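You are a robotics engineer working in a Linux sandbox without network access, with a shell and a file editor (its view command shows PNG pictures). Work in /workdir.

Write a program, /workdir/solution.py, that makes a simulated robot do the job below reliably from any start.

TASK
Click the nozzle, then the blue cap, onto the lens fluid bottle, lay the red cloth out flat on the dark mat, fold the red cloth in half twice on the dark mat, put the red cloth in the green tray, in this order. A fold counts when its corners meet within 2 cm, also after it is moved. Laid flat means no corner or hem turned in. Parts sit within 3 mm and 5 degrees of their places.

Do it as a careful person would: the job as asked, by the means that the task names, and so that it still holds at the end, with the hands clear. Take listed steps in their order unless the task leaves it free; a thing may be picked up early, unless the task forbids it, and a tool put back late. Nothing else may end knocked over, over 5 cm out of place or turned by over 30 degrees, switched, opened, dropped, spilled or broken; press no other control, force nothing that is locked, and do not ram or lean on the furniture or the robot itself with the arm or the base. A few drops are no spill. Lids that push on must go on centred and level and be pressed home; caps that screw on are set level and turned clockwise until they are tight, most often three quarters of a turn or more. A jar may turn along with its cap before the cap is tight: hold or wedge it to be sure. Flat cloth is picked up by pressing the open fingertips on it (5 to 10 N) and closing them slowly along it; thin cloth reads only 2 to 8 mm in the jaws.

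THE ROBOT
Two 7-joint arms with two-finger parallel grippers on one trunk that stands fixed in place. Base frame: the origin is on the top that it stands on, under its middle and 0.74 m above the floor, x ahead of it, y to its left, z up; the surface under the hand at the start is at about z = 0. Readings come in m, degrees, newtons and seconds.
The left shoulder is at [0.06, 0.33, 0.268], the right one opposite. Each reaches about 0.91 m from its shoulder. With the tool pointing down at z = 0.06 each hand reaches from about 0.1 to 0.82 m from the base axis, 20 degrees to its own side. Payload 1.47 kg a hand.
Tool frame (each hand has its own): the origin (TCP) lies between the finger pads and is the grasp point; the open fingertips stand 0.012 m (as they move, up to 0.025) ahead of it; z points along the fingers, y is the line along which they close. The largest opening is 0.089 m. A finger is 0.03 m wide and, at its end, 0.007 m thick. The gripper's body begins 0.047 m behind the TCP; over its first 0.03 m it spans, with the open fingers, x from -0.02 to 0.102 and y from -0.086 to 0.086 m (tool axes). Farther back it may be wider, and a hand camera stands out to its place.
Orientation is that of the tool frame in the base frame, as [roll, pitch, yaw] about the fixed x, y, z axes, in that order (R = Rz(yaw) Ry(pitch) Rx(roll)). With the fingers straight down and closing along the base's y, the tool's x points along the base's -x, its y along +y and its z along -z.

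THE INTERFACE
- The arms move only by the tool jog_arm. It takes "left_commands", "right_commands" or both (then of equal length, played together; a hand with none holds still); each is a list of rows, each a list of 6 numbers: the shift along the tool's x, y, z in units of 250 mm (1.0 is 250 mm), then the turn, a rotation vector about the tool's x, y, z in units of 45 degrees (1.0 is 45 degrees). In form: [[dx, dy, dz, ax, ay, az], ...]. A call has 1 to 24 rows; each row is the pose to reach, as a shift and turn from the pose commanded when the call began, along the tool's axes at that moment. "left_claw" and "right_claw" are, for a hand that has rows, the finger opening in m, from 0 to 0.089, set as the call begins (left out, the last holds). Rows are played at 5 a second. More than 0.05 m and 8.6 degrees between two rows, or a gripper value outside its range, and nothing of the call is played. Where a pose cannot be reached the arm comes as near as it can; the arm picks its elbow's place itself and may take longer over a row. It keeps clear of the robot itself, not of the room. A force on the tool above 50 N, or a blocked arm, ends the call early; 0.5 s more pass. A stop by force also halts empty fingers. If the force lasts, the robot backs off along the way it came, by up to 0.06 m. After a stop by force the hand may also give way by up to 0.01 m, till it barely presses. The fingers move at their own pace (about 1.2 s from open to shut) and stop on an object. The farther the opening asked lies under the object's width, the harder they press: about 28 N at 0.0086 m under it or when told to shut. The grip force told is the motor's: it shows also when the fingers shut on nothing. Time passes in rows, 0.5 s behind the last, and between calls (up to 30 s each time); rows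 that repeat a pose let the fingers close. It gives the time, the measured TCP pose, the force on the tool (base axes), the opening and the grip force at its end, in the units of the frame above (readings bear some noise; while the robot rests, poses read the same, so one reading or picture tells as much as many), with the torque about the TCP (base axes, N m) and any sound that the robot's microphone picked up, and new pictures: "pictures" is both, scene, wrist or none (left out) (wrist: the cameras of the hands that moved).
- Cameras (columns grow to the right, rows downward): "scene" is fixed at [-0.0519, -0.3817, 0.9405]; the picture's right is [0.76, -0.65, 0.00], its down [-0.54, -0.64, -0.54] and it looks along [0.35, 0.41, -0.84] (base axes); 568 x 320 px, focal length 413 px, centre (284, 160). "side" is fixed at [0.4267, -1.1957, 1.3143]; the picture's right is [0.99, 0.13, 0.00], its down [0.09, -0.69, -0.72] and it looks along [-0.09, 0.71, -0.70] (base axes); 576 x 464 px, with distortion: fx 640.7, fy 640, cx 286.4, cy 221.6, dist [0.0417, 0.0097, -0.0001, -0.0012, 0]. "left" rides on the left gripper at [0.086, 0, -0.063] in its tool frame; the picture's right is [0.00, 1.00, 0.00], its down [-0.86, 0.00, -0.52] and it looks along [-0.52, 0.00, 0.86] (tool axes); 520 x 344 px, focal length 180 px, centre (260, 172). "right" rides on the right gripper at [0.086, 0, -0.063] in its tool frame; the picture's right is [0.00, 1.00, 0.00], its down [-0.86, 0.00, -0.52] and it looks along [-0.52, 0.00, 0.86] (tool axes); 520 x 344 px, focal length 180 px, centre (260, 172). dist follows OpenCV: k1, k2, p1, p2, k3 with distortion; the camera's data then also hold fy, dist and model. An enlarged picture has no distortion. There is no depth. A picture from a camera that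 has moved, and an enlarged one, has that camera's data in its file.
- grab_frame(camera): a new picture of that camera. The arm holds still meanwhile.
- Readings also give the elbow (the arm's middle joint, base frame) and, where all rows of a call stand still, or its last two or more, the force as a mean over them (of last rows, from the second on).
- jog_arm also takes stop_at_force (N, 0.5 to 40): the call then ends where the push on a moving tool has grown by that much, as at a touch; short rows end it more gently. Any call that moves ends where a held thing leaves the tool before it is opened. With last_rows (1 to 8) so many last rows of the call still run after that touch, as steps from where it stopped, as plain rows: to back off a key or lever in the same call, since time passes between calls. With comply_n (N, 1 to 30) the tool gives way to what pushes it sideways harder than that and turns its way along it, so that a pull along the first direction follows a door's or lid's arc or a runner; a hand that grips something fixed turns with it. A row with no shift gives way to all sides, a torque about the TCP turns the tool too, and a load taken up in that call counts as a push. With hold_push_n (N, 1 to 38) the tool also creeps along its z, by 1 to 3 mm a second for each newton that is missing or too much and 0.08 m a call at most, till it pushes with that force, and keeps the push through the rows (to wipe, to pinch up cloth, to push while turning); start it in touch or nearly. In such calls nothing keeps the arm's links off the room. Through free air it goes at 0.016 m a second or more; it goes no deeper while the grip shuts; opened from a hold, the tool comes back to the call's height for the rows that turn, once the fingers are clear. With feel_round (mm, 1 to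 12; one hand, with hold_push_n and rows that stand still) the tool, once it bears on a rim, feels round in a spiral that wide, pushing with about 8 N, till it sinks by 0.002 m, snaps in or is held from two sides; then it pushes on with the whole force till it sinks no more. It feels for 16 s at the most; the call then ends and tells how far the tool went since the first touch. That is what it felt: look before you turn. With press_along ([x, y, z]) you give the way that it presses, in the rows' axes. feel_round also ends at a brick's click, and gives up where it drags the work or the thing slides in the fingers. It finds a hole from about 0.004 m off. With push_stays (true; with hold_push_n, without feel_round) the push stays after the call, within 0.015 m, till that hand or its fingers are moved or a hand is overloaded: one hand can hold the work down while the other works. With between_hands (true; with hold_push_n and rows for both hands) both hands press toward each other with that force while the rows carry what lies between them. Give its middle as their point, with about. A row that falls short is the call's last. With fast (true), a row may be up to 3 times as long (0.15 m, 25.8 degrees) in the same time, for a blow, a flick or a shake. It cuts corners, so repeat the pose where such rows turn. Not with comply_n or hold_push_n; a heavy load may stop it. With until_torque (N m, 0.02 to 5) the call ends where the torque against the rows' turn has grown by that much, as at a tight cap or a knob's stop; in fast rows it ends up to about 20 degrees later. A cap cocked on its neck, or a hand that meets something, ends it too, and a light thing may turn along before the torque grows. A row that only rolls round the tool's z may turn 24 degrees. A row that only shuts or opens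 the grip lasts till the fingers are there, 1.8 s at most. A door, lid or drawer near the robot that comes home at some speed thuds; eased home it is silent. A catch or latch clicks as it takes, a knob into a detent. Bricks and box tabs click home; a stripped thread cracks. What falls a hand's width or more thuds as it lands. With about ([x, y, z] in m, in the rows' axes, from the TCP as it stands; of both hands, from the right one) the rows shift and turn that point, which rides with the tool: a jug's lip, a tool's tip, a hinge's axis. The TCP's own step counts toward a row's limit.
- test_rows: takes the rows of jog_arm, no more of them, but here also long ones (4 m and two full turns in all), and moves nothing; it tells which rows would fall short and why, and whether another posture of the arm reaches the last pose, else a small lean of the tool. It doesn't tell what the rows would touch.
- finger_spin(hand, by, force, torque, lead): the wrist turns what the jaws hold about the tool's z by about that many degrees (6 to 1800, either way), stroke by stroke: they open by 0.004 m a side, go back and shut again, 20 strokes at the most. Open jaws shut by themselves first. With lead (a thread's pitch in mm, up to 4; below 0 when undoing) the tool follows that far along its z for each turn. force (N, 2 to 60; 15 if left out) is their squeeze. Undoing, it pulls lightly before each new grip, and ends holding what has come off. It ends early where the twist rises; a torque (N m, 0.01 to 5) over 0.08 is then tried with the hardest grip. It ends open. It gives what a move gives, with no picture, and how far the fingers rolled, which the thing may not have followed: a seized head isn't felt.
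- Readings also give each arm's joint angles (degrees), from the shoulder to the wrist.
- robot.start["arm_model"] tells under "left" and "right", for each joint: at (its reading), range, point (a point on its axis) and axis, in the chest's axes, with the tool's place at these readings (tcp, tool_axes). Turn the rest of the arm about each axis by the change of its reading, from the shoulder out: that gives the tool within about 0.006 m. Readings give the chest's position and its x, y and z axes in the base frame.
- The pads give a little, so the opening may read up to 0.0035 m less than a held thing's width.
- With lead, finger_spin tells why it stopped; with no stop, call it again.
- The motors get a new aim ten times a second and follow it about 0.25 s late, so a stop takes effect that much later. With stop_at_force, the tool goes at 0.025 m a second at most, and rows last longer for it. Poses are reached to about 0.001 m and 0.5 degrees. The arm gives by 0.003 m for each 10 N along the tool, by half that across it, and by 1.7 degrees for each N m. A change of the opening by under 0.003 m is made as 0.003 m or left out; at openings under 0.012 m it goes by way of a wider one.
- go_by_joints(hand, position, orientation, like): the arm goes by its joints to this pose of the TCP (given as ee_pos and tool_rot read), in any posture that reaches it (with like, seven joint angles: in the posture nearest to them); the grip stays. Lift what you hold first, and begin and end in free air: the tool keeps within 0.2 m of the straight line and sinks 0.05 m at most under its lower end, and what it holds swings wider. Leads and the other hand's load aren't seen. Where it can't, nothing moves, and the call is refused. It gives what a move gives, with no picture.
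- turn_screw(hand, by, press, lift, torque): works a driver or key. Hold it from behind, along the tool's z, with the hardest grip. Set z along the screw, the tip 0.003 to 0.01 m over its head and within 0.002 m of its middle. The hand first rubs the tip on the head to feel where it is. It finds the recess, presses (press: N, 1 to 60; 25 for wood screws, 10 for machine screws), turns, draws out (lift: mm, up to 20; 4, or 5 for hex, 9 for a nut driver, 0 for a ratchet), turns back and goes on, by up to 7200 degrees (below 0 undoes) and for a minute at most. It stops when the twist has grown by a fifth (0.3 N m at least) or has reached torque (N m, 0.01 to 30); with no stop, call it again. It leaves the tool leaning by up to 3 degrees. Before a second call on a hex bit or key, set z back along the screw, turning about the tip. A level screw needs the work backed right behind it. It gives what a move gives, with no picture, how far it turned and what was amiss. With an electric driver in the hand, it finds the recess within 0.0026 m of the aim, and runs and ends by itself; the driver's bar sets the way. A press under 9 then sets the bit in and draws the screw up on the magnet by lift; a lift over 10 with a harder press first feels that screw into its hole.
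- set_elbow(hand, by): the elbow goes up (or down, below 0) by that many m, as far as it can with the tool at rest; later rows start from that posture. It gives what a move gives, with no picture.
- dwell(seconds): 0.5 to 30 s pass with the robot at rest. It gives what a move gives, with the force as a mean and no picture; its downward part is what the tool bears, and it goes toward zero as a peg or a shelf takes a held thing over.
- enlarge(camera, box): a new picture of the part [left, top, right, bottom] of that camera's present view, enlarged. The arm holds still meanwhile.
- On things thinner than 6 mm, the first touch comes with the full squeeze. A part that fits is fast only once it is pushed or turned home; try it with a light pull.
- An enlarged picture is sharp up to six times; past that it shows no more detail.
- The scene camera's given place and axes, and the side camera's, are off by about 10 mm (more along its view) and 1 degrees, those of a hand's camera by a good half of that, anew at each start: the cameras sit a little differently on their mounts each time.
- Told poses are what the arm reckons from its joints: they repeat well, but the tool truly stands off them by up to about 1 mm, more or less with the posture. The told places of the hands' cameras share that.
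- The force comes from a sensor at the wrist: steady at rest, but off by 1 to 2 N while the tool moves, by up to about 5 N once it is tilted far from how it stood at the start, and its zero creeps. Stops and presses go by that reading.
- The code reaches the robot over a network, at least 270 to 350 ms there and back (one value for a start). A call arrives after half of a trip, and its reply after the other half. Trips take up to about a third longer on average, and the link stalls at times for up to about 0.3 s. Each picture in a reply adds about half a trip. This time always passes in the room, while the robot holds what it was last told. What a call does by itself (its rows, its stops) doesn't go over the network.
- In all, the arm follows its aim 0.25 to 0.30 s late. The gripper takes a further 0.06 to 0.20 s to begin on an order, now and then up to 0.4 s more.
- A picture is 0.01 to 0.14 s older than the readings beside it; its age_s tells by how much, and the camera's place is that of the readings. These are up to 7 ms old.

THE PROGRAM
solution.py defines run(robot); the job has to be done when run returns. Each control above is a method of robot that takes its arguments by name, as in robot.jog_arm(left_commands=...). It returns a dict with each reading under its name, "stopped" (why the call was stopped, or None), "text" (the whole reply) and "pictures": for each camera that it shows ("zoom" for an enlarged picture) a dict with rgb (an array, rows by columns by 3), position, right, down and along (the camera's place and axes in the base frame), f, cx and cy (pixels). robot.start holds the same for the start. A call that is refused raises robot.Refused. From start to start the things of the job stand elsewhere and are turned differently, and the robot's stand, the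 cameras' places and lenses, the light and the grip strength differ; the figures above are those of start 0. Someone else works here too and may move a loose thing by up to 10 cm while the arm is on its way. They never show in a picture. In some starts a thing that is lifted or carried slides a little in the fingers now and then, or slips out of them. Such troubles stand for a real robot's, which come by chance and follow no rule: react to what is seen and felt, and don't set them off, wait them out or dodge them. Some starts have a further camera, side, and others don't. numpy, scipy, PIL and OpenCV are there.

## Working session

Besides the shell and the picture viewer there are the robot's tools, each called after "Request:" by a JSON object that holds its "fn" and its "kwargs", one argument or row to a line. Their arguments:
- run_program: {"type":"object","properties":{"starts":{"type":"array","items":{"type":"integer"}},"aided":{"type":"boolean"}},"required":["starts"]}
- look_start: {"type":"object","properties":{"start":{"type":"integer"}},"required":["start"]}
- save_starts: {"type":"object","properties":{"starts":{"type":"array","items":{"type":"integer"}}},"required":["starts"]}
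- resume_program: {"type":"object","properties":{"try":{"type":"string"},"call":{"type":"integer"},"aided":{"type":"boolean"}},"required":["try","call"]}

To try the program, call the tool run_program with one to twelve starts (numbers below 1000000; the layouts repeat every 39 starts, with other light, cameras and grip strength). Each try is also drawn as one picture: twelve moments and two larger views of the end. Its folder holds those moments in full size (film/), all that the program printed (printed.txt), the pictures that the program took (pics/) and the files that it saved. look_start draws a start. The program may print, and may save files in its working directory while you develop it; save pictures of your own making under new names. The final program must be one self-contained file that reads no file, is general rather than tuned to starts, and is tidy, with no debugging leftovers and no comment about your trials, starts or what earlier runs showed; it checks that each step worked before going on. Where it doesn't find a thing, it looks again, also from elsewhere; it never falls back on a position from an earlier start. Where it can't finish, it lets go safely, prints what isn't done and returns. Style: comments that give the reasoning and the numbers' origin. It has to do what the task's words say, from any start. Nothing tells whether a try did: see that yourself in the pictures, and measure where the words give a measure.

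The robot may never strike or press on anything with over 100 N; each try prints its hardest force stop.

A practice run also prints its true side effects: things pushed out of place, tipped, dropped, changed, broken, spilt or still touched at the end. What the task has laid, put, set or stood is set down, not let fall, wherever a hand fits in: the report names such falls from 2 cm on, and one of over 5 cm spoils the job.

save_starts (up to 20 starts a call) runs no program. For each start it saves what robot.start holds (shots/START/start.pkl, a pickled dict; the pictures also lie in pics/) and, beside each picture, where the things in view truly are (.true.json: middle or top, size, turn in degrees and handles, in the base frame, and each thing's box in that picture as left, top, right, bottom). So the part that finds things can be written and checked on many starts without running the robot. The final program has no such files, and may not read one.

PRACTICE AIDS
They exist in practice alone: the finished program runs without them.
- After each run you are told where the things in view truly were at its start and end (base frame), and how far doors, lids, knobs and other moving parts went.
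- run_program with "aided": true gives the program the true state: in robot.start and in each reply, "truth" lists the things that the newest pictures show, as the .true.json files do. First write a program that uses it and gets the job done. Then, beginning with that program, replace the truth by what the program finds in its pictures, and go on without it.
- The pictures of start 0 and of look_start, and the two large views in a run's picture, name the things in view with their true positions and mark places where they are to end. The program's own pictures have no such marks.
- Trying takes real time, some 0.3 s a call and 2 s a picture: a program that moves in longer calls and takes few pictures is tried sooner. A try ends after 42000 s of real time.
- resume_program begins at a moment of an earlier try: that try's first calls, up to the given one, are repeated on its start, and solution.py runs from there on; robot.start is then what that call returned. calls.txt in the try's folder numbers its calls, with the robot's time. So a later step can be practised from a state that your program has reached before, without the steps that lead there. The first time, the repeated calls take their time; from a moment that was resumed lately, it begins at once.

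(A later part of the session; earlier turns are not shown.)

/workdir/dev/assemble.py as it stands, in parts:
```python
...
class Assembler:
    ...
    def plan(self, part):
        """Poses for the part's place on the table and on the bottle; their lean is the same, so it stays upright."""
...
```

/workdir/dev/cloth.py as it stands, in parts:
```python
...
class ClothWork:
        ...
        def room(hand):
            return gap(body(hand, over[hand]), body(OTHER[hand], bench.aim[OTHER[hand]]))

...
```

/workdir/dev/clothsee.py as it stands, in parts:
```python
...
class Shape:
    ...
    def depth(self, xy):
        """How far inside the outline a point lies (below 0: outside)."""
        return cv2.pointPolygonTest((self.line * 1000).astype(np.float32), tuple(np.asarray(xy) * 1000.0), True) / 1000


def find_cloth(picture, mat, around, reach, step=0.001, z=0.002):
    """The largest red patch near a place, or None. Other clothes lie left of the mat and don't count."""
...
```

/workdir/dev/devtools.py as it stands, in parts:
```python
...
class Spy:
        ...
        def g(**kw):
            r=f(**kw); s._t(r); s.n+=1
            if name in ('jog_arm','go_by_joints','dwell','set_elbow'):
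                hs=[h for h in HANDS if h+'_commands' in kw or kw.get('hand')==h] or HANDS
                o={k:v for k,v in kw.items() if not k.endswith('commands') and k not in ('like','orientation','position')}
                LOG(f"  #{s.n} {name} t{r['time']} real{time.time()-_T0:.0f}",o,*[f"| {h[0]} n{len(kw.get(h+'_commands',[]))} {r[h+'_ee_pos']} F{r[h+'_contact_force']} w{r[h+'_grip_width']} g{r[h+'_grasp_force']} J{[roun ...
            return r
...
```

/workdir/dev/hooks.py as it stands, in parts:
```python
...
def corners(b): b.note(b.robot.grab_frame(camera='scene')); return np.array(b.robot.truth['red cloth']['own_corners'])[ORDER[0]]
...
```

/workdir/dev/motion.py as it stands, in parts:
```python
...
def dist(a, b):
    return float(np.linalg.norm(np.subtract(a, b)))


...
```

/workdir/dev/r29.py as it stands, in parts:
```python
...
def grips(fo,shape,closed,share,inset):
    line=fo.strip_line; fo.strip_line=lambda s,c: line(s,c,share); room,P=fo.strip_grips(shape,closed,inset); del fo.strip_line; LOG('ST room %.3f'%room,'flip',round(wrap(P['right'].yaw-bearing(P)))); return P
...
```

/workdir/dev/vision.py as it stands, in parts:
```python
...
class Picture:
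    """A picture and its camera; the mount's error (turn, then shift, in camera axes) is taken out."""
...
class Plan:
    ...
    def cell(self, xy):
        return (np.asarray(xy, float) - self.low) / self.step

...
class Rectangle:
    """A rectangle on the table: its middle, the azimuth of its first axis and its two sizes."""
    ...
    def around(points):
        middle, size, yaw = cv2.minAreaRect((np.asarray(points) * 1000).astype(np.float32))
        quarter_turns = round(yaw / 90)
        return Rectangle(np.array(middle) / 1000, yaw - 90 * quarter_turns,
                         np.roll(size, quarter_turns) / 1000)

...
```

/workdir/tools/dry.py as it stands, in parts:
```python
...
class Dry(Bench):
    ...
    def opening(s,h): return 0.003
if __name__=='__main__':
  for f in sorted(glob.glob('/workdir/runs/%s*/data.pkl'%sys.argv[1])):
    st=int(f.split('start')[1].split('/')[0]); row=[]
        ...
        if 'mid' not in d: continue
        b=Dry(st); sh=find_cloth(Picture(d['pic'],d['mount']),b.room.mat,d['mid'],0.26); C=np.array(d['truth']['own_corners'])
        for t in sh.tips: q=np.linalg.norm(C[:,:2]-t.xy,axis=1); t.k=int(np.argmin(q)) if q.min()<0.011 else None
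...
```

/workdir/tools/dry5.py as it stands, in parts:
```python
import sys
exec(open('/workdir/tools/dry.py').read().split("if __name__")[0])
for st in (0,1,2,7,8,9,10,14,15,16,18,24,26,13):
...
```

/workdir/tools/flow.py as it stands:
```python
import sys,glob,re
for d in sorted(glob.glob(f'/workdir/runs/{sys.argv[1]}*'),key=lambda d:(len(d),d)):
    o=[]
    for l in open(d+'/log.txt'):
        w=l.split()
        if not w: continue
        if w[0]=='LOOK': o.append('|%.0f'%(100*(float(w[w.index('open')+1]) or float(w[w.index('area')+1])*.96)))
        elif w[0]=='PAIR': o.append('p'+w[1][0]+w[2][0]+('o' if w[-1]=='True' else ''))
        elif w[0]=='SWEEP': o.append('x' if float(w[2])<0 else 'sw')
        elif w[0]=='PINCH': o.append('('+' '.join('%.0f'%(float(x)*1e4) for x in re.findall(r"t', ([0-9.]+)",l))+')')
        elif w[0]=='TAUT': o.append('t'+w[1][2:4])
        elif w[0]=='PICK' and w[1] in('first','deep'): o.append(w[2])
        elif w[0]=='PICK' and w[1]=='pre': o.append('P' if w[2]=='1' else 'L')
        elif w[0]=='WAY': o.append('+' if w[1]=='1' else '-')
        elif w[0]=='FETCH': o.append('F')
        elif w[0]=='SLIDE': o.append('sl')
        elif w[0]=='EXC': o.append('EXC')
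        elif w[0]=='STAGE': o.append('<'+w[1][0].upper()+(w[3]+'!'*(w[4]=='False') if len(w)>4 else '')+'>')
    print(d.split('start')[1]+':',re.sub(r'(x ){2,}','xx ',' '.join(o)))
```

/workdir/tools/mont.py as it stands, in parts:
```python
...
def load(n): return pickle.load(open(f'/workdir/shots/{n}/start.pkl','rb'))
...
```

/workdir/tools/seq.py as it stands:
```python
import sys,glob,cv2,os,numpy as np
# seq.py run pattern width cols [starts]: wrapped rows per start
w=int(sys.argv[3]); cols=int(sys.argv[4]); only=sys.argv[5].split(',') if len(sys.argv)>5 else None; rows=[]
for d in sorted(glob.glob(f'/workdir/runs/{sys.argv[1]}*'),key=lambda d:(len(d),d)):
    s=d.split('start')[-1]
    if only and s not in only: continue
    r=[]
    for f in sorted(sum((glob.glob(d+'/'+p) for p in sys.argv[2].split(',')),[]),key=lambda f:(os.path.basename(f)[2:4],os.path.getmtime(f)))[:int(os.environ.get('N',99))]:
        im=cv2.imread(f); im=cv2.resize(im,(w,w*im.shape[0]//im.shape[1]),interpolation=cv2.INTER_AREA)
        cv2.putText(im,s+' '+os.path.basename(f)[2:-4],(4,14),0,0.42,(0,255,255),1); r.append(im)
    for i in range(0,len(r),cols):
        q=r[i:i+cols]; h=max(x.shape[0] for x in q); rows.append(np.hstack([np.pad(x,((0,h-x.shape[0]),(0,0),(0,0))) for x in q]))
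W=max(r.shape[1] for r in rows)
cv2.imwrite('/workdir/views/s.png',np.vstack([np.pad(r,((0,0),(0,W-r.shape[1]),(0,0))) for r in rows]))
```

```bash
cd /workdir
python3 tools/flow.py 081 | cut -c1-260; python3 tools/flow.py 080 | cut -c1-260; N=16 python3 tools/seq.py 081 'v_*flat*' 240 8 15,18
```

```text
0: |31 p3h + (40 22) t18 |39 p32 - (22 22) t26 |93 sw |96 sw |95 sw |97 sw |98 <F> (22 22) |52 <S7> (40) |27 <P12> (29) |27 <P8> (32) |27 <P8> (32) |27 <P8> (32) |26 <T11>
1: |29 p3h + (31 19) t17 |33 p2h - (48 17) t16 |28 p3h + (55 19) t19 |37 p2h - (19 7) t15 |62 p12 - (19 19) t26 |93 sw |94 sw |98 sw |98 <F> (19 19) |50 <S6> (41) |27 <P22!> (29) |26 <P18!> (29) (29) |25 <P64!> (29) |29 <T67!>
7: |31 p3h + (29 21) t21 |53 p32 - (21 21) t24 |94 sw |96 sw |98 <F> (21 21) |52 <S5> (29) |27 <P16!> (31) |27 <P15!> (31) |27 <P12> (31) |27 <P11> (31) |27 <T10>
8: |31 p3h + (36 20) t17 |34 p2h - (20 24) t18 |64 p0N - (24 20) t22 |72 p10 + (20 20) t26 |96 sw |98 <F> (20 20) |52 <S5> (32) |27 <P15> (28) |27 <P11> (28) |27 <P11> (44) |27 <P16> (28) |27 <T11>
9: |32 p3h + (27 20) t15 |27 p2h - (20 25) t20 |71 p12 - (20 20) t26 |95 sw |95 sw |95 sw |97 <F> (20 20) |50 <S6> (32) |26 <P26!> (27) |26 <P26!> (27) |27 <P19!> (27) |27 <P23!> (27) |27 <T20!>
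10: |31 p3N + (34 19) t18 |38 p31 + (27 19) t33 |49 p32 - (19 19) t26 |90 sw |94 sw |93 sw |95 <F> (19 19) |51 <S6> (34) |26 <P15> (30) |26 <P11> (30) (23) |32 <P75!> (23) |37 <T146!>
14: |31 p3h + (29 19) t17 |33 p2h - (19 29) t14 |72 p12 - (19 19) t27 |91 pcc + (19 19) t26 |89 sw |94 sw |96 sw |96 <F> (19 19) |50 <S5> (29) |27 <P15!> (32) |27 <P13!> (32) |27 <P14!> (29) |27 <P13> (29) |27 <T13>
15: |31 F (20) |47 p3h - (24 20) t13 |61 p30 + (20 20) t25 |82 pcc - (20 0) (0) |86 sw |88 sw |86 sw |88 sw |89 sw |87 sw |87 pcc + (20 20) t26 |89
16: |33 p3h + (19 19) t14 |35 p2h - (0 47) (28) t19 |39 p03 + (19 19) t25 |94 sw |95 sw |94 sw |97 sw x <F> (19 19) |50 <S6> (28) |26 <P16> (31) |26 <P11> (28) |27 <P12> (28) |27 <P13> (28) |27 <T11>
18: |31 p3h + (67 19) t17 |38 p2h + (24 17) t16 |61 pN1 + (29 19) t25 |88 sw |88 sw |88 sw |89 sw |88 sw |92 pcc + (19 29) t21 |75 p30 - (19 19) t26 |93 sw |95
24: |31 p3h + (31 19) t18 |50 p32 - (19 19) t26 |93 sw |96 x sw |97 x sw |98 <F> (19 19) |51 <S5> (28) |27 <P17> (28) |26 <P13> (31) |26 <P9> (28) (28) |25 <T66>
26: |31 p3h + (72 19) t15 |41 p32 - (19 19) t24 |80 pcc - (19 19) t26 |93 x |94 sw |94 pcc + (19 19) t26 |96 sw |97 <F> (19 19) |51 <S9> (41) |28 <P27!> (29) |27 <P20!> (29) |27 <P18!> (36) |27 <P23!> (36) |27 <T20!>
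1: |29 p3h + (31 19) t18 |43 pN2 - (29 19) t33 |49 p32 + (19 19) t23 |87 pcc + (19 19) t21 |71 p30 + (17 17) t24 |83 pcc - (19 19) t25 |93 sw |94 sw |94 pcc + (19 19) t26 |94 <F> (19 24) |51 <S21!> |51
2: |29 pN2 + (101 21) t26 |53 pNN - (21 0) (21) t20 |65 p3N - (15 21) t28 |55 p23 + (25 21) t25 |73 p23 + (32 21) t22 |76 pcc + (29 21) t23 |74 p23 + (36 21) t22 |78 pcc + (47 21) t23 |70 p2N + (21 15) t19 |65
7: |31 p3h + (31 21) t19 |57 p32 - (21 21) t26 |94 sw |96 sw |98 <F> (21 21) |51 <S17> (39) |26 <P37> (29) |26 <P36> (29) |27 <T17> (29) |27 <T16!>
8: |31 p3h + (36 20) t16 |44 p32 - (20 20) t23 |91 sw |96 sw |96 <F> (20 20) |51 <S4> (36) |28 <P20!> (28) |27 <P16> (28) |27 <T12> (28) |27 <T11>
9: |32 p3h + (25 20) t15 |32 p32 - (20 25) t25 |94 sw |95 sw |95 sw |98 pcc + (20 20) t26 |98 sw |98 sw |99 pcc - (20 20) t26 |98 sw |99 <F> (20 20) |51 <S5> (20) |27 <P71!> (20) |27 <P85!> (25) |27 <T79!> (20) |28 <T77!>
10: |31 p3N + (30 19) t19 |52 p32 - (19 19) t27 |93 x sw |94 x sw |96 sw |96 <F> (19 19) |52 <S22> (19) |28 <P30!> (19) |29 <P54!> (15) |29 <T60!> (15) |31 <T92!>
11: |31 p3h + (48 19) t18 |50 p32 - (19 19) t21 |64 p12 - (0 19) (109) t26 |88 pcc + (19 19) t26 |88 sw |89 sw |88 x |89 sw |90 sw |91 sw |89 sw |89 pcc + (19 19) t26 |99
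14: |31 p3h + (32 19) t17 |43 p32 - (19 19) t27 |94 sw |94 <F> (19 19) |51 <S4> (24) |28 <P19!> (29) |27 <P18!> (29) |27 <T17!> (29) |27 <T14!>
18: |31 p3h + (48 19) t17 |42 p32 - (19 19) t27 |95 sw |98 <F> (19 19) |51 <S7> (41) |26 <P9> (31) |27 <P10> (48) |26 <T9> (0) |27 (0) |27 (29) |27 <T9>
19: |31 p3h + (53 19) t15 |26 p3h - (16 19) t12 |57 pN3 + (19 19) t31 |53 p32 - (19 32) t20 |71 p0N + (19 19) t20 |78 pcc + (19 19) t26 |93 sw |94 sw |95 sw |95 sw |93 sw |93 pcc + (19 24) t25 |94
24: |31 p3h + (43 19) t19 |52 p32 - (19 0) (19) t19 |75 p01 + (19 65) t27 |96 sw |97 sw |98 <F> (19 19) |51 <S2> (31) |27 <P29!> (31) |27 <P33!> (28) |27 <T20!> (0) |27 (0) |27 (0) |27 |27
26: |31 p3h + (31 19) t15 |40 p32 - (19 19) t27 |95 sw |97 <F> (19 19) |51 <S9> (41) |27 <P17!> (41) |28 <P20!> (41) |27 <T20!> (29) |27 <T9>
```

View /workdir/views/s.png

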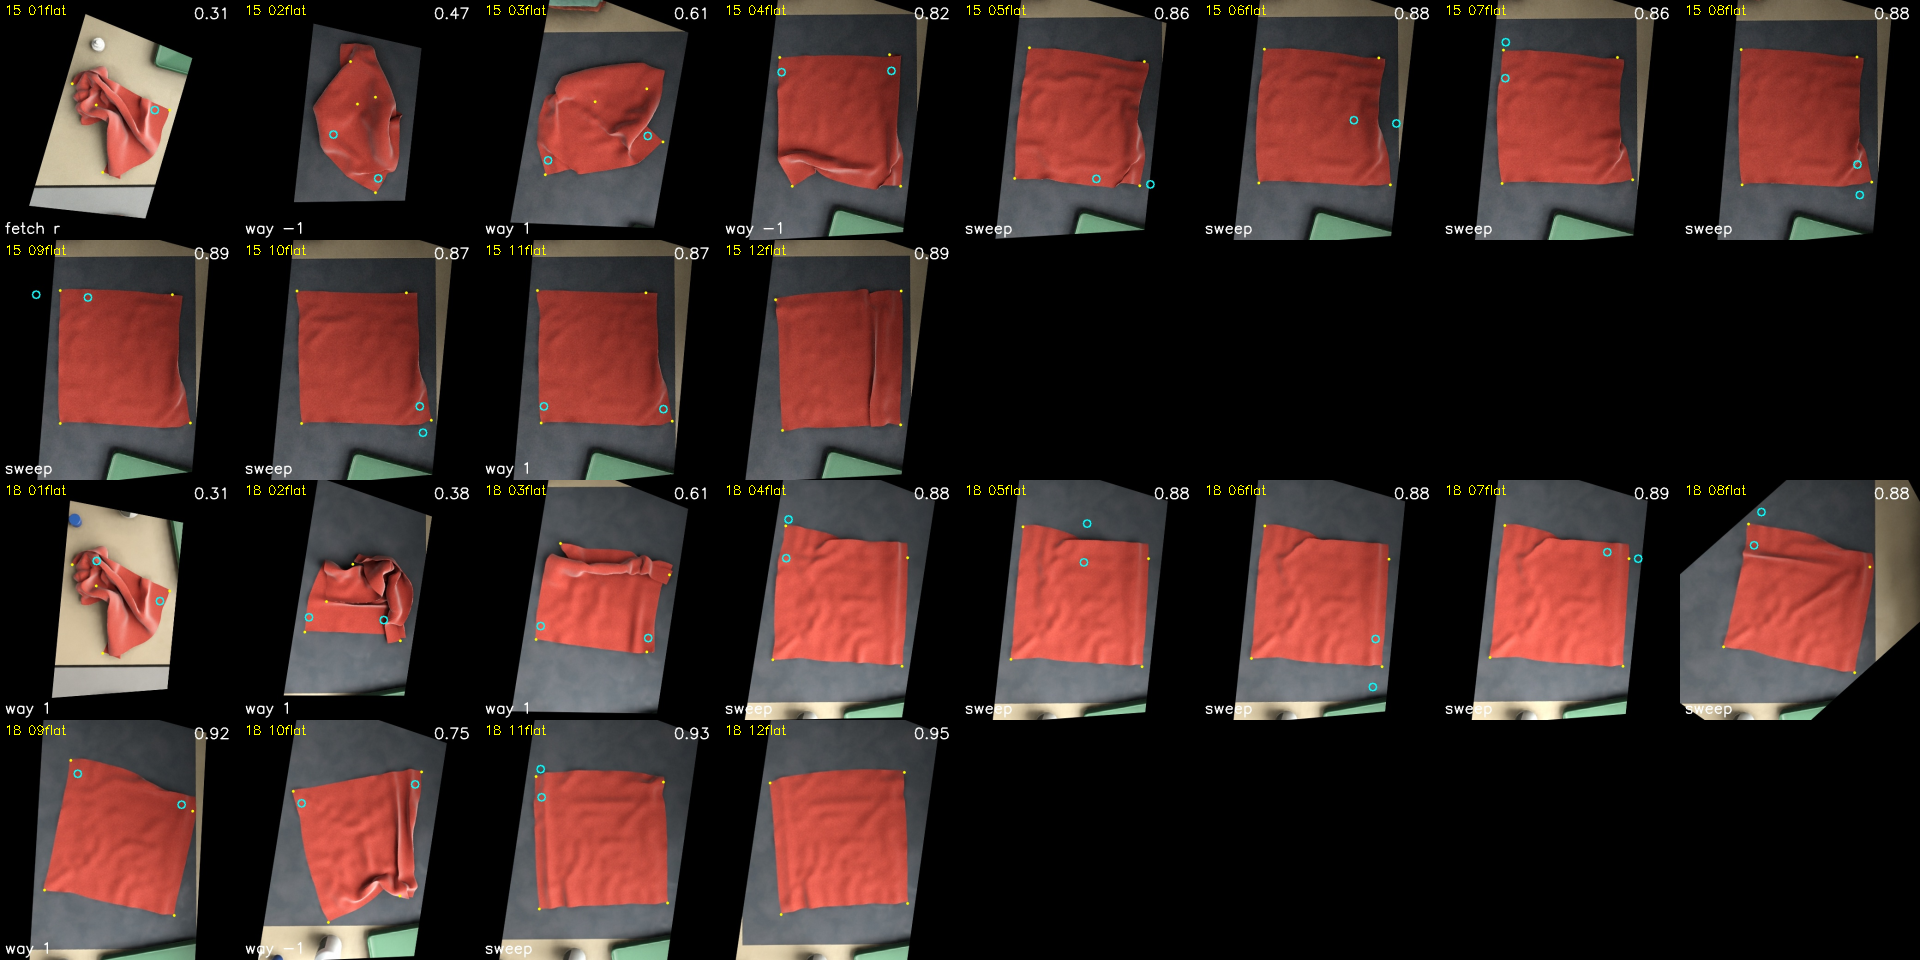

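```bash
cd /workdir && cat tools/dry.py | head -40; cat > tools/pk.py <<'E'
import sys
runs=sys.argv[1].split(','); sel=sys.argv[2].split(',') if len(sys.argv)>2 else None; sys.argv=['x']
exec(open('/workdir/tools/dry.py').read().split("if __name__")[0])
P=[]
for f in sorted(sum((glob.glob('/workdir/runs/%s*/data.pkl'%r) for r in runs),[])):
    st=int(f.split('start')[1].split('/')[0]); b=Dry(st)
    for d in pickle.load(open(f,'rb')):
        if d['tag']!='packet': continue
        name='%s.%d.%d'%(f[14:17],st,d['n'])
        if sel and not any(name.endswith(s) or ('.'+s+'.') in name for s in sel): continue
        sh=find_cloth(Picture(d['pic'],d['mount']),b.room.mat,d['mid'],0.16); C=np.array(d['truth']['own_corners'])
        P.append((name,sh,C,max(dist(a,c) for a in C for c in C),d))
if __name__=='__main__':
    ims=[]
    for name,sh,C,sp,d in P[:24]:
        c=C[:,:2].mean(0)*0.75+sh.middle*0.25; pl=g['Plan'](Picture(d['pic'],d['mount']),c-0.065,c+0.065,0.0004,0.004)
        r=pl.rgb[...,0]; m=np.median(r[r>np.percentile(r,60)]); im=np.clip((r-m)*4+150,0,255).astype(np.uint8); im=np.ascontiguousarray(np.dstack([im]*3)[::-1])
        for q in C: x,y=pl.cell(q[:2]).astype(int); cv2.circle(im,(x,len(im)-1-y),2,(0,255,255),-1)
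        cv2.putText(im,'%s %.0f'%(name,sp*1000),(5,20),0,0.6,(0,255,0),2); ims.append(cv2.resize(im,(320,320)))
    ims+=[ims[0]*0]*(-len(ims)%6); cv2.imwrite('/workdir/views/s.png',np.vstack([np.hstack(ims[i:i+6]) for i in range(0,len(ims),6)]))
E
python3 tools/pk.py 081 9,26,24,16,8
```

```text
import sys,json,glob,time,os,pickle,collections
os.chdir('/tmp'); g={}; exec(open('/workdir/solution.py').read(),g); globals().update(g)
out=[]; g['LOG']=lambda *a:out.append(' '.join(map(str,a)))
for n in ('mark','offsets','sort_corners','keep','peek','lag'): g[n]=lambda *a,**k:None
g['V'].now['bare']=(0.04,0.013,0.004)
class Dry(Bench):
    def __init__(s,start):
        T={}
        for f in glob.glob(f'/workdir/shots/{start%39}/pics/*.true.json'):
            for t in json.load(open(f))['things']: T[t['name']]=t
        r=s.room=Room(); r.mat=Rectangle(T['dark mat']['top'][:2],0,(0.45,0.5)); r.tray=Rectangle(T['green tray']['centre'][:2],T['green tray']['yaw'],(0.222,0.222)); r.things=dict(bottle=np.array(T['lens fluid bottle']['centre'][:2]),cloth=0)
        s.parking={'left':Pose((0.26,max(0.48,r.mat.middle[1]+0.36)),0.28,10),'right':Pose((0.33,-0.27),0.30,0)}; s.aim=dict(s.parking); s.worst=1; s.reading=collections.defaultdict(float)
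    def play(s,paths,claw=None,**o):
        for i in range(0,len(next(iter(paths.values()))),2):
            m=s.room.margin({**s.aim,**{h:p[i] for h,p in paths.items()}})
            if m<s.worst: s.worst=m; s.at={h:(p[i].p.round(2),round(p[i].yaw)) for h,p in paths.items()}
        for h,p in paths.items(): s.aim[h]=p[-1]
        return True
    def go(s,h,p): s.aim[h]=p; return True
    def can_go(s,g): return True
    def touch(s,h,p,t=0): s.aim[h]=p
    def opening(s,h): return 0.003
if __name__=='__main__':
  for f in sorted(glob.glob('/workdir/runs/%s*/data.pkl'%sys.argv[1])):
    st=int(f.split('start')[1].split('/')[0]); row=[]
    for d in pickle.load(open(f,'rb')):
        if 'mid' not in d: continue
        b=Dry(st); sh=find_cloth(Picture(d['pic'],d['mount']),b.room.mat,d['mid'],0.26); C=np.array(d['truth']['own_corners'])
        for t in sh.tips: q=np.linalg.norm(C[:,:2]-t.xy,axis=1); t.k=int(np.argmin(q)) if q.min()<0.011 else None
        b=Dry(st); fl=Flattener(b); fo=Folder(b); out.clear(); V.now['stand']=True; t0=time.time()
        fo.view=lambda tag:sh
        if d['tag']=='strip': r=('F2' if fo.fold_again(sh,heading(35)) is not None else 'noF2')
        elif d['tag']=='packet': r=('T'+[l for l in out if l.startswith('CARRY')][0][10:] if fo.to_tray(sh,heading(-60)) is not None else 'noT')
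        elif d['tag']=='flat':
            it=iter([sh]); fl.view=lambda tag:next(it)
            try: fl.lay_flat(); r='F1' if fo.fold_once(sh) is not None else 'noF1'
            except StopIteration:
                p=[l for l in out if l.startswith(('PAIR','SWEEP','SLIDE'))]; r=('sw'+'x'*(len(p)-1) if p[-1].startswith('SW') else 'SLIDE' if p[-1].startswith('SL') else 'p'+''.join(x[0] for x in p[-1].split()[1:3])+('o' if 'True' in p[-1] else '')) if p else 'fetch'
        else: continue
        if len(row)>15 and r[0] in 'ps': continue
```

View /workdir/views/s.png

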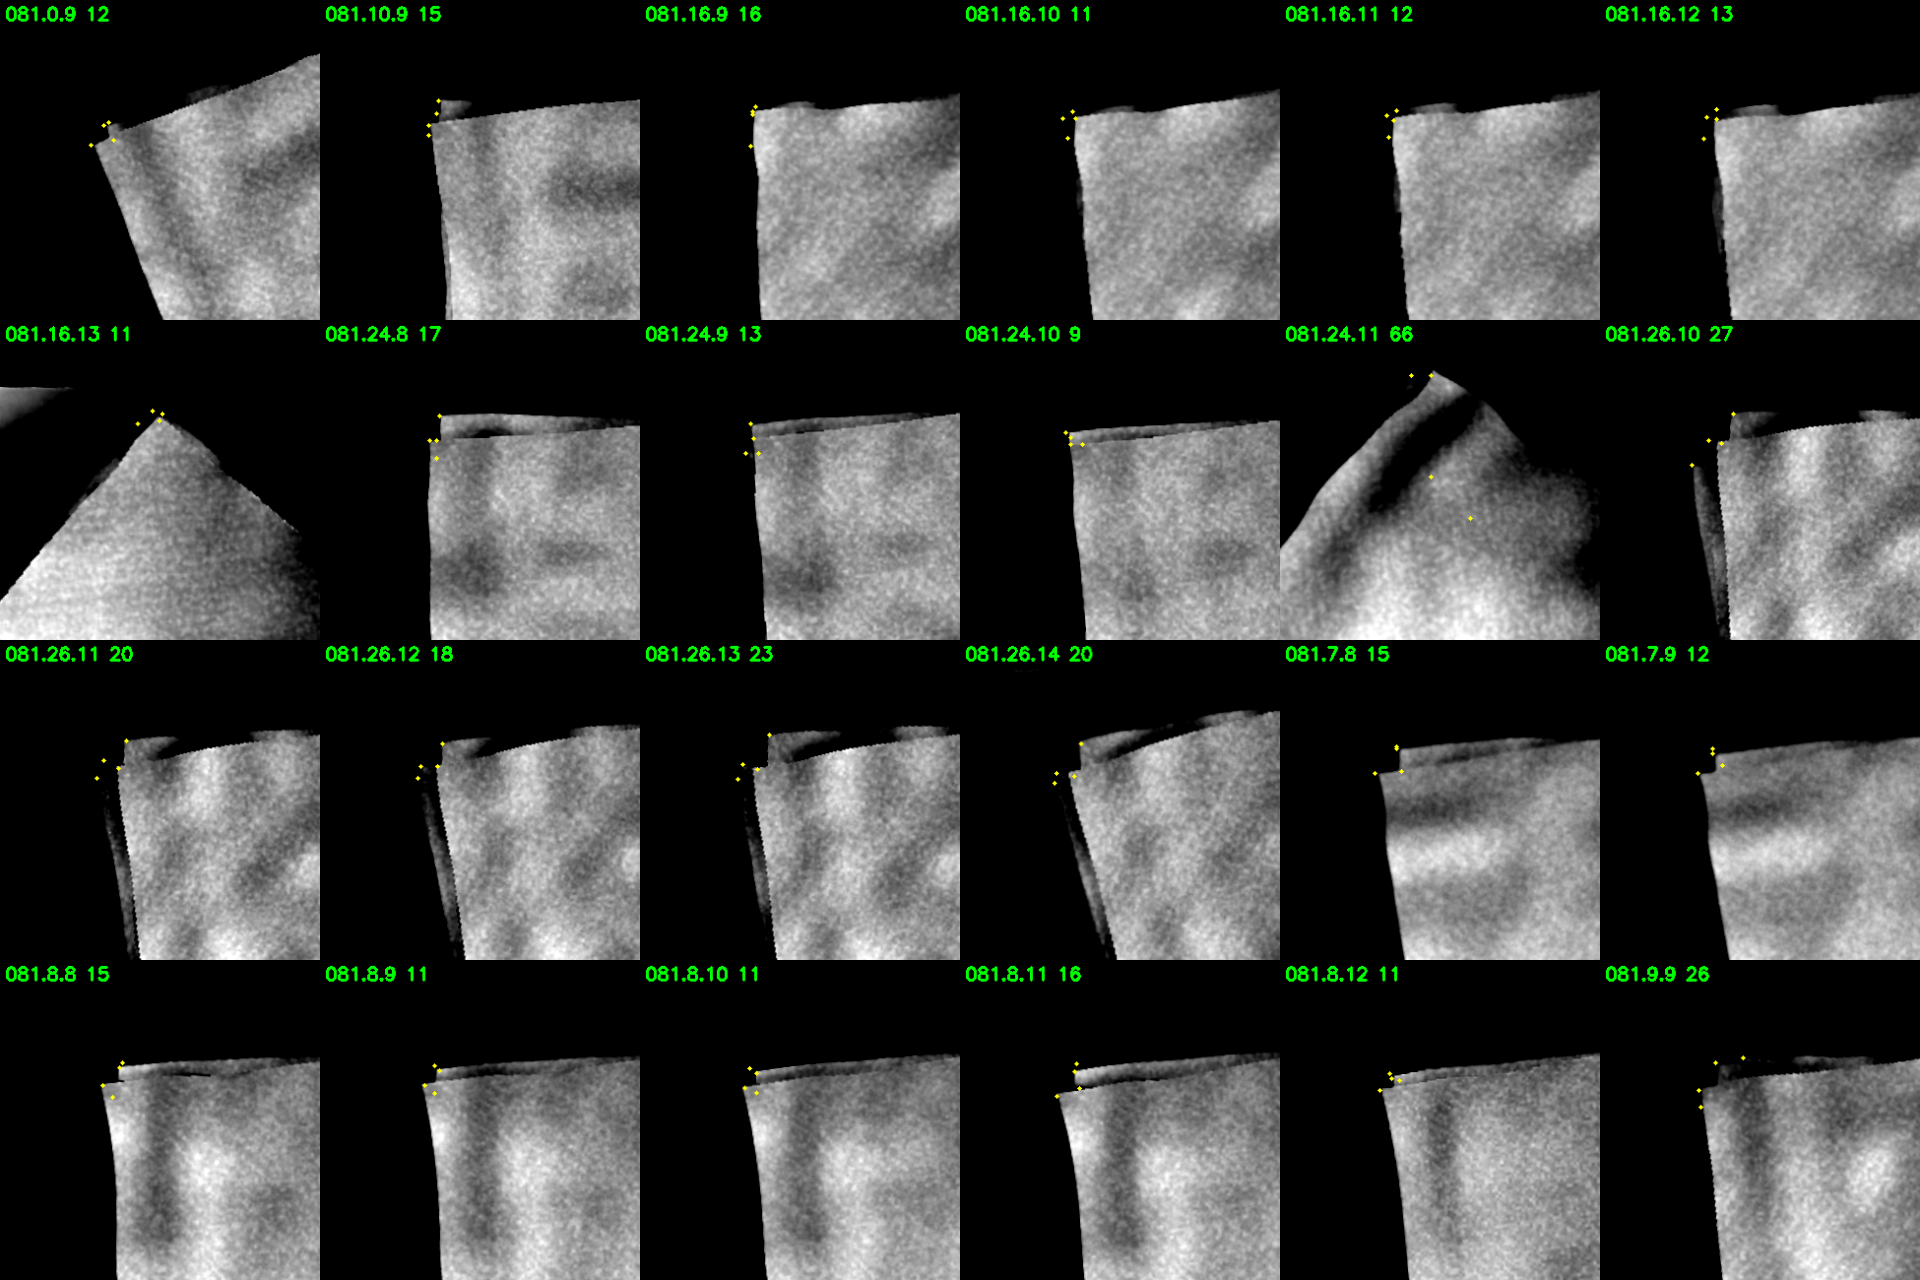

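```bash
cd /workdir && cat > tools/pk2.py <<'E'
import sys,itertools
__name__='x'; exec(open('/workdir/tools/pk.py').read())
F=[];Y=[];N=[]
for name,sh,C,sp,d in P:
    R=Rectangle.around(sh.line); bc=R.corners(); k=int(np.argmin(np.linalg.norm(bc-C[:,:2].mean(0),axis=1))); k2=int(np.argmin(np.linalg.norm(sh.corners-C[:,:2].mean(0),axis=1)))
    hull=cv2.contourArea(cv2.convexHull((sh.line*1000).astype(np.float32)))
    r=np.log(cv2.GaussianBlur(sh.plan.rgb[...,0],(0,0),2)+5)[ndimage.binary_erosion(sh.mask,iterations=15)]
    F.append([sh.box[0]*1000,sh.box[1]*1000,sh.missing.max()*1000,-sh.depth(bc[k])*1000,max(-sh.depth(c) for c in bc)*1000,np.sqrt(sh.area)*1000,np.sqrt(hull),sh.missing[k2]*1000,np.sqrt(sh.box.prod())*1000-np.sqrt(sh.area)*1000,np.ptp(sh.diagonals)*1000,r.std()*100]);Y.append(sp*1000);N.append(name)
F=np.array(F);Y=np.array(Y); names='b0 b1 miss boxc boxcmax area hull missk fill dd rough'.split(); pickle.dump((F,Y,N),open('/tmp/pk.pkl','wb'))
ok=(Y<35)
print(ok.sum()); res=[]
for n in (1,2,3):
    res=[]
    for c in itertools.combinations(range(len(names)),n):
        A=np.c_[F[ok][:,c],np.ones(ok.sum())]; w=np.linalg.lstsq(A,Y[ok],rcond=None)[0]; res.append((np.std(A@w-Y[ok]).round(2),[names[i] for i in c],w.round(2)))
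    for r in sorted(res,key=lambda r:r[0])[:4]: print(*r)
for i in np.argsort(Y):
    if Y[i]>16.5: print(N[i],round(Y[i]),F[i].round(1).tolist())
print('rough good',np.percentile(F[Y<20,-1],[50,90,100]))
E
python3 tools/pk2.py 080,081
```

```text
69
3.27 ['boxcmax'] [1.45 3.15]
3.36 ['boxc'] [1.53 3.88]
3.45 ['miss'] [1.39 5.5 ]
3.55 ['b1'] [   1.29 -186.82]
2.95 ['b1', 'miss'] [   0.73    0.85 -105.6 ]
3.01 ['miss', 'fill'] [0.85 1.62 4.4 ]
3.03 ['b1', 'boxc'] [  0.66   0.96 -94.89]
3.05 ['boxc', 'fill'] [0.96 1.47 3.67]
2.76 ['b0', 'miss', 'fill'] [-0.63  0.94  1.95 99.66]
2.79 ['b1', 'miss', 'area'] [ 0.86  0.98 -1.19 53.23]
2.81 ['b0', 'missk', 'fill'] [ -0.67   0.77   2.26 106.71]
2.85 ['boxc', 'fill', 'rough'] [ 0.93  1.5   0.81 -1.08]
080.7.9 17 [152.0, 157.0, 4.5, 3.3, 6.6, 152.1, 152.7, 2.1, 2.4, 2.2, 9.2]
080.26.6 17 [157.7, 159.9, 8.3, 9.6, 12.1, 153.2, 153.8, 8.3, 5.6, 3.0, 5.6]
081.24.8 17 [152.1, 158.7, 6.7, 7.9, 8.1, 151.9, 152.1, 6.7, 3.4, 2.7, 5.3]
080.14.8 17 [152.9, 158.0, 4.9, 5.7, 9.5, 152.2, 152.9, 4.9, 3.3, 3.0, 8.5]
081.26.12 18 [155.1, 156.0, 10.7, 10.0, 10.0, 152.3, 152.6, 10.7, 3.2, 2.9, 5.0]
081.1.12 18 [152.2, 163.2, 7.1, 11.4, 11.4, 152.8, 154.0, 7.1, 4.9, 6.0, 4.7]
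080.14.7 18 [155.5, 160.1, 6.8, 6.4, 9.3, 153.3, 154.3, 6.3, 4.5, 1.4, 5.6]
080.24.13 19 [151.8, 155.0, 8.5, 7.8, 7.8, 150.9, 151.4, 8.5, 2.4, 0.1, 8.2]
080.14.6 19 [160.0, 163.1, 11.2, 11.3, 13.4, 154.7, 155.9, 11.2, 6.8, 0.6, 6.9]
081.9.11 19 [150.0, 160.8, 10.0, 10.7, 10.7, 151.0, 152.1, 10.0, 4.3, 2.0, 6.4]
080.24.11 20 [151.6, 155.3, 9.1, 8.4, 8.4, 150.7, 151.4, 9.1, 2.7, 0.2, 7.4]
081.26.11 20 [156.1, 156.6, 10.0, 9.3, 9.3, 152.3, 152.8, 10.0, 4.0, 3.3, 5.1]
080.24.12 20 [151.7, 155.0, 8.8, 8.0, 8.0, 151.0, 151.4, 8.8, 2.4, 0.7, 8.2]
081.26.14 20 [156.4, 157.0, 13.1, 11.7, 11.7, 153.2, 153.3, 13.1, 3.5, 1.7, 5.7]
080.24.10 20 [151.8, 158.2, 8.0, 8.1, 8.1, 151.1, 152.1, 8.0, 3.8, 1.3, 8.3]
080.26.7 20 [156.6, 161.1, 10.7, 10.7, 11.9, 153.2, 153.9, 10.7, 5.6, 2.8, 5.5]
080.26.8 20 [155.0, 163.2, 12.1, 11.3, 14.8, 153.7, 154.2, 12.1, 5.3, 0.2, 6.5]
080.8.7 20 [157.1, 160.2, 9.2, 9.5, 11.5, 153.7, 154.3, 9.2, 4.9, 2.2, 5.9]
081.9.13 20 [151.5, 161.8, 11.5, 13.2, 13.2, 152.0, 153.3, 11.5, 4.6, 1.9, 9.9]
081.1.11 22 [152.5, 164.3, 8.7, 13.4, 13.4, 153.2, 154.4, 8.7, 5.1, 8.3, 4.9]
081.26.13 23 [154.2, 158.8, 14.5, 13.0, 13.0, 152.7, 153.3, 14.5, 3.8, 2.8, 5.3]
081.9.12 23 [151.7, 162.9, 13.2, 13.8, 13.8, 152.0, 153.2, 13.2, 5.2, 0.2, 7.0]
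081.9.10 26 [151.6, 160.6, 12.4, 12.6, 12.6, 151.9, 152.8, 12.4, 4.2, 0.6, 7.4]
081.9.9 26 [150.2, 158.8, 8.8, 11.2, 11.2, 151.0, 151.9, 8.8, 3.4, 5.8, 6.9]
081.26.10 27 [157.7, 158.6, 16.0, 14.9, 14.9, 153.3, 154.2, 16.0, 4.8, 6.7, 5.1]
080.24.8 29 [153.0, 164.8, 14.0, 15.9, 15.9, 152.4, 154.3, 14.0, 6.4, 4.9, 6.5]
080.10.8 30 [155.0, 167.0, 16.6, 10.6, 20.0, 154.6, 155.1, 12.0, 6.3, 8.8, 6.5]
080.24.9 33 [152.8, 162.8, 7.9, 8.8, 9.8, 151.2, 153.0, 5.1, 6.5, 0.2, 5.8]
080.7.8 36 [153.0, 154.9, 4.4, 6.1, 6.1, 152.3, 152.9, 4.4, 1.7, 4.8, 5.8]
080.7.7 37 [153.1, 154.3, 3.1, 5.4, 5.4, 151.8, 152.5, 3.1, 2.0, 2.2, 5.1]
080.10.9 54 [162.6, 180.2, 37.2, 29.7, 32.3, 157.5, 159.4, 37.2, 13.7, 15.2, 12.7]
080.10.10 60 [167.9, 176.8, 38.8, 33.3, 33.3, 159.2, 160.9, 38.8, 13.2, 15.6, 14.5]
081.1.13 64 [157.0, 170.0, 33.7, 23.1, 38.0, 150.0, 152.4, 10.8, 13.4, 8.6, 11.3]
081.24.11 66 [150.4, 154.1, 7.4, 12.4, 12.4, 146.9, 148.5, 5.8, 5.3, 8.6, 9.8]
081.1.14 67 [172.0, 178.4, 29.1, 12.0, 32.1, 160.5, 162.7, 15.3, 14.7, 1.4, 7.4]
080.9.13 71 [155.1, 166.9, 17.5, 22.4, 22.4, 152.0, 154.1, 17.5, 8.9, 6.6, 9.0]
081.10.11 75 [184.5, 194.6, 50.7, 16.5, 50.7, 166.3, 171.8, 16.5, 23.1, 8.9, 9.1]
080.9.16 77 [155.3, 177.3, 18.2, 24.2, 25.9, 154.8, 157.6, 18.2, 11.2, 0.4, 8.7]
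080.9.15 79 [153.0, 176.5, 22.4, 28.4, 30.4, 153.1, 155.8, 22.4, 11.2, 4.5, 9.3]
080.9.14 85 [154.0, 171.9, 22.3, 26.3, 26.3, 153.5, 155.5, 22.3, 9.2, 1.2, 9.5]
080.10.11 92 [183.8, 188.6, 45.4, 44.0, 44.0, 165.4, 168.1, 45.4, 20.8, 26.8, 14.0]
081.10.12 146 [162.8, 257.9, 69.6, 22.5, 69.6, 180.0, 185.6, 22.5, 24.9, 29.6, 8.9]
rough good [5.4427 8.2961 9.2109]
```

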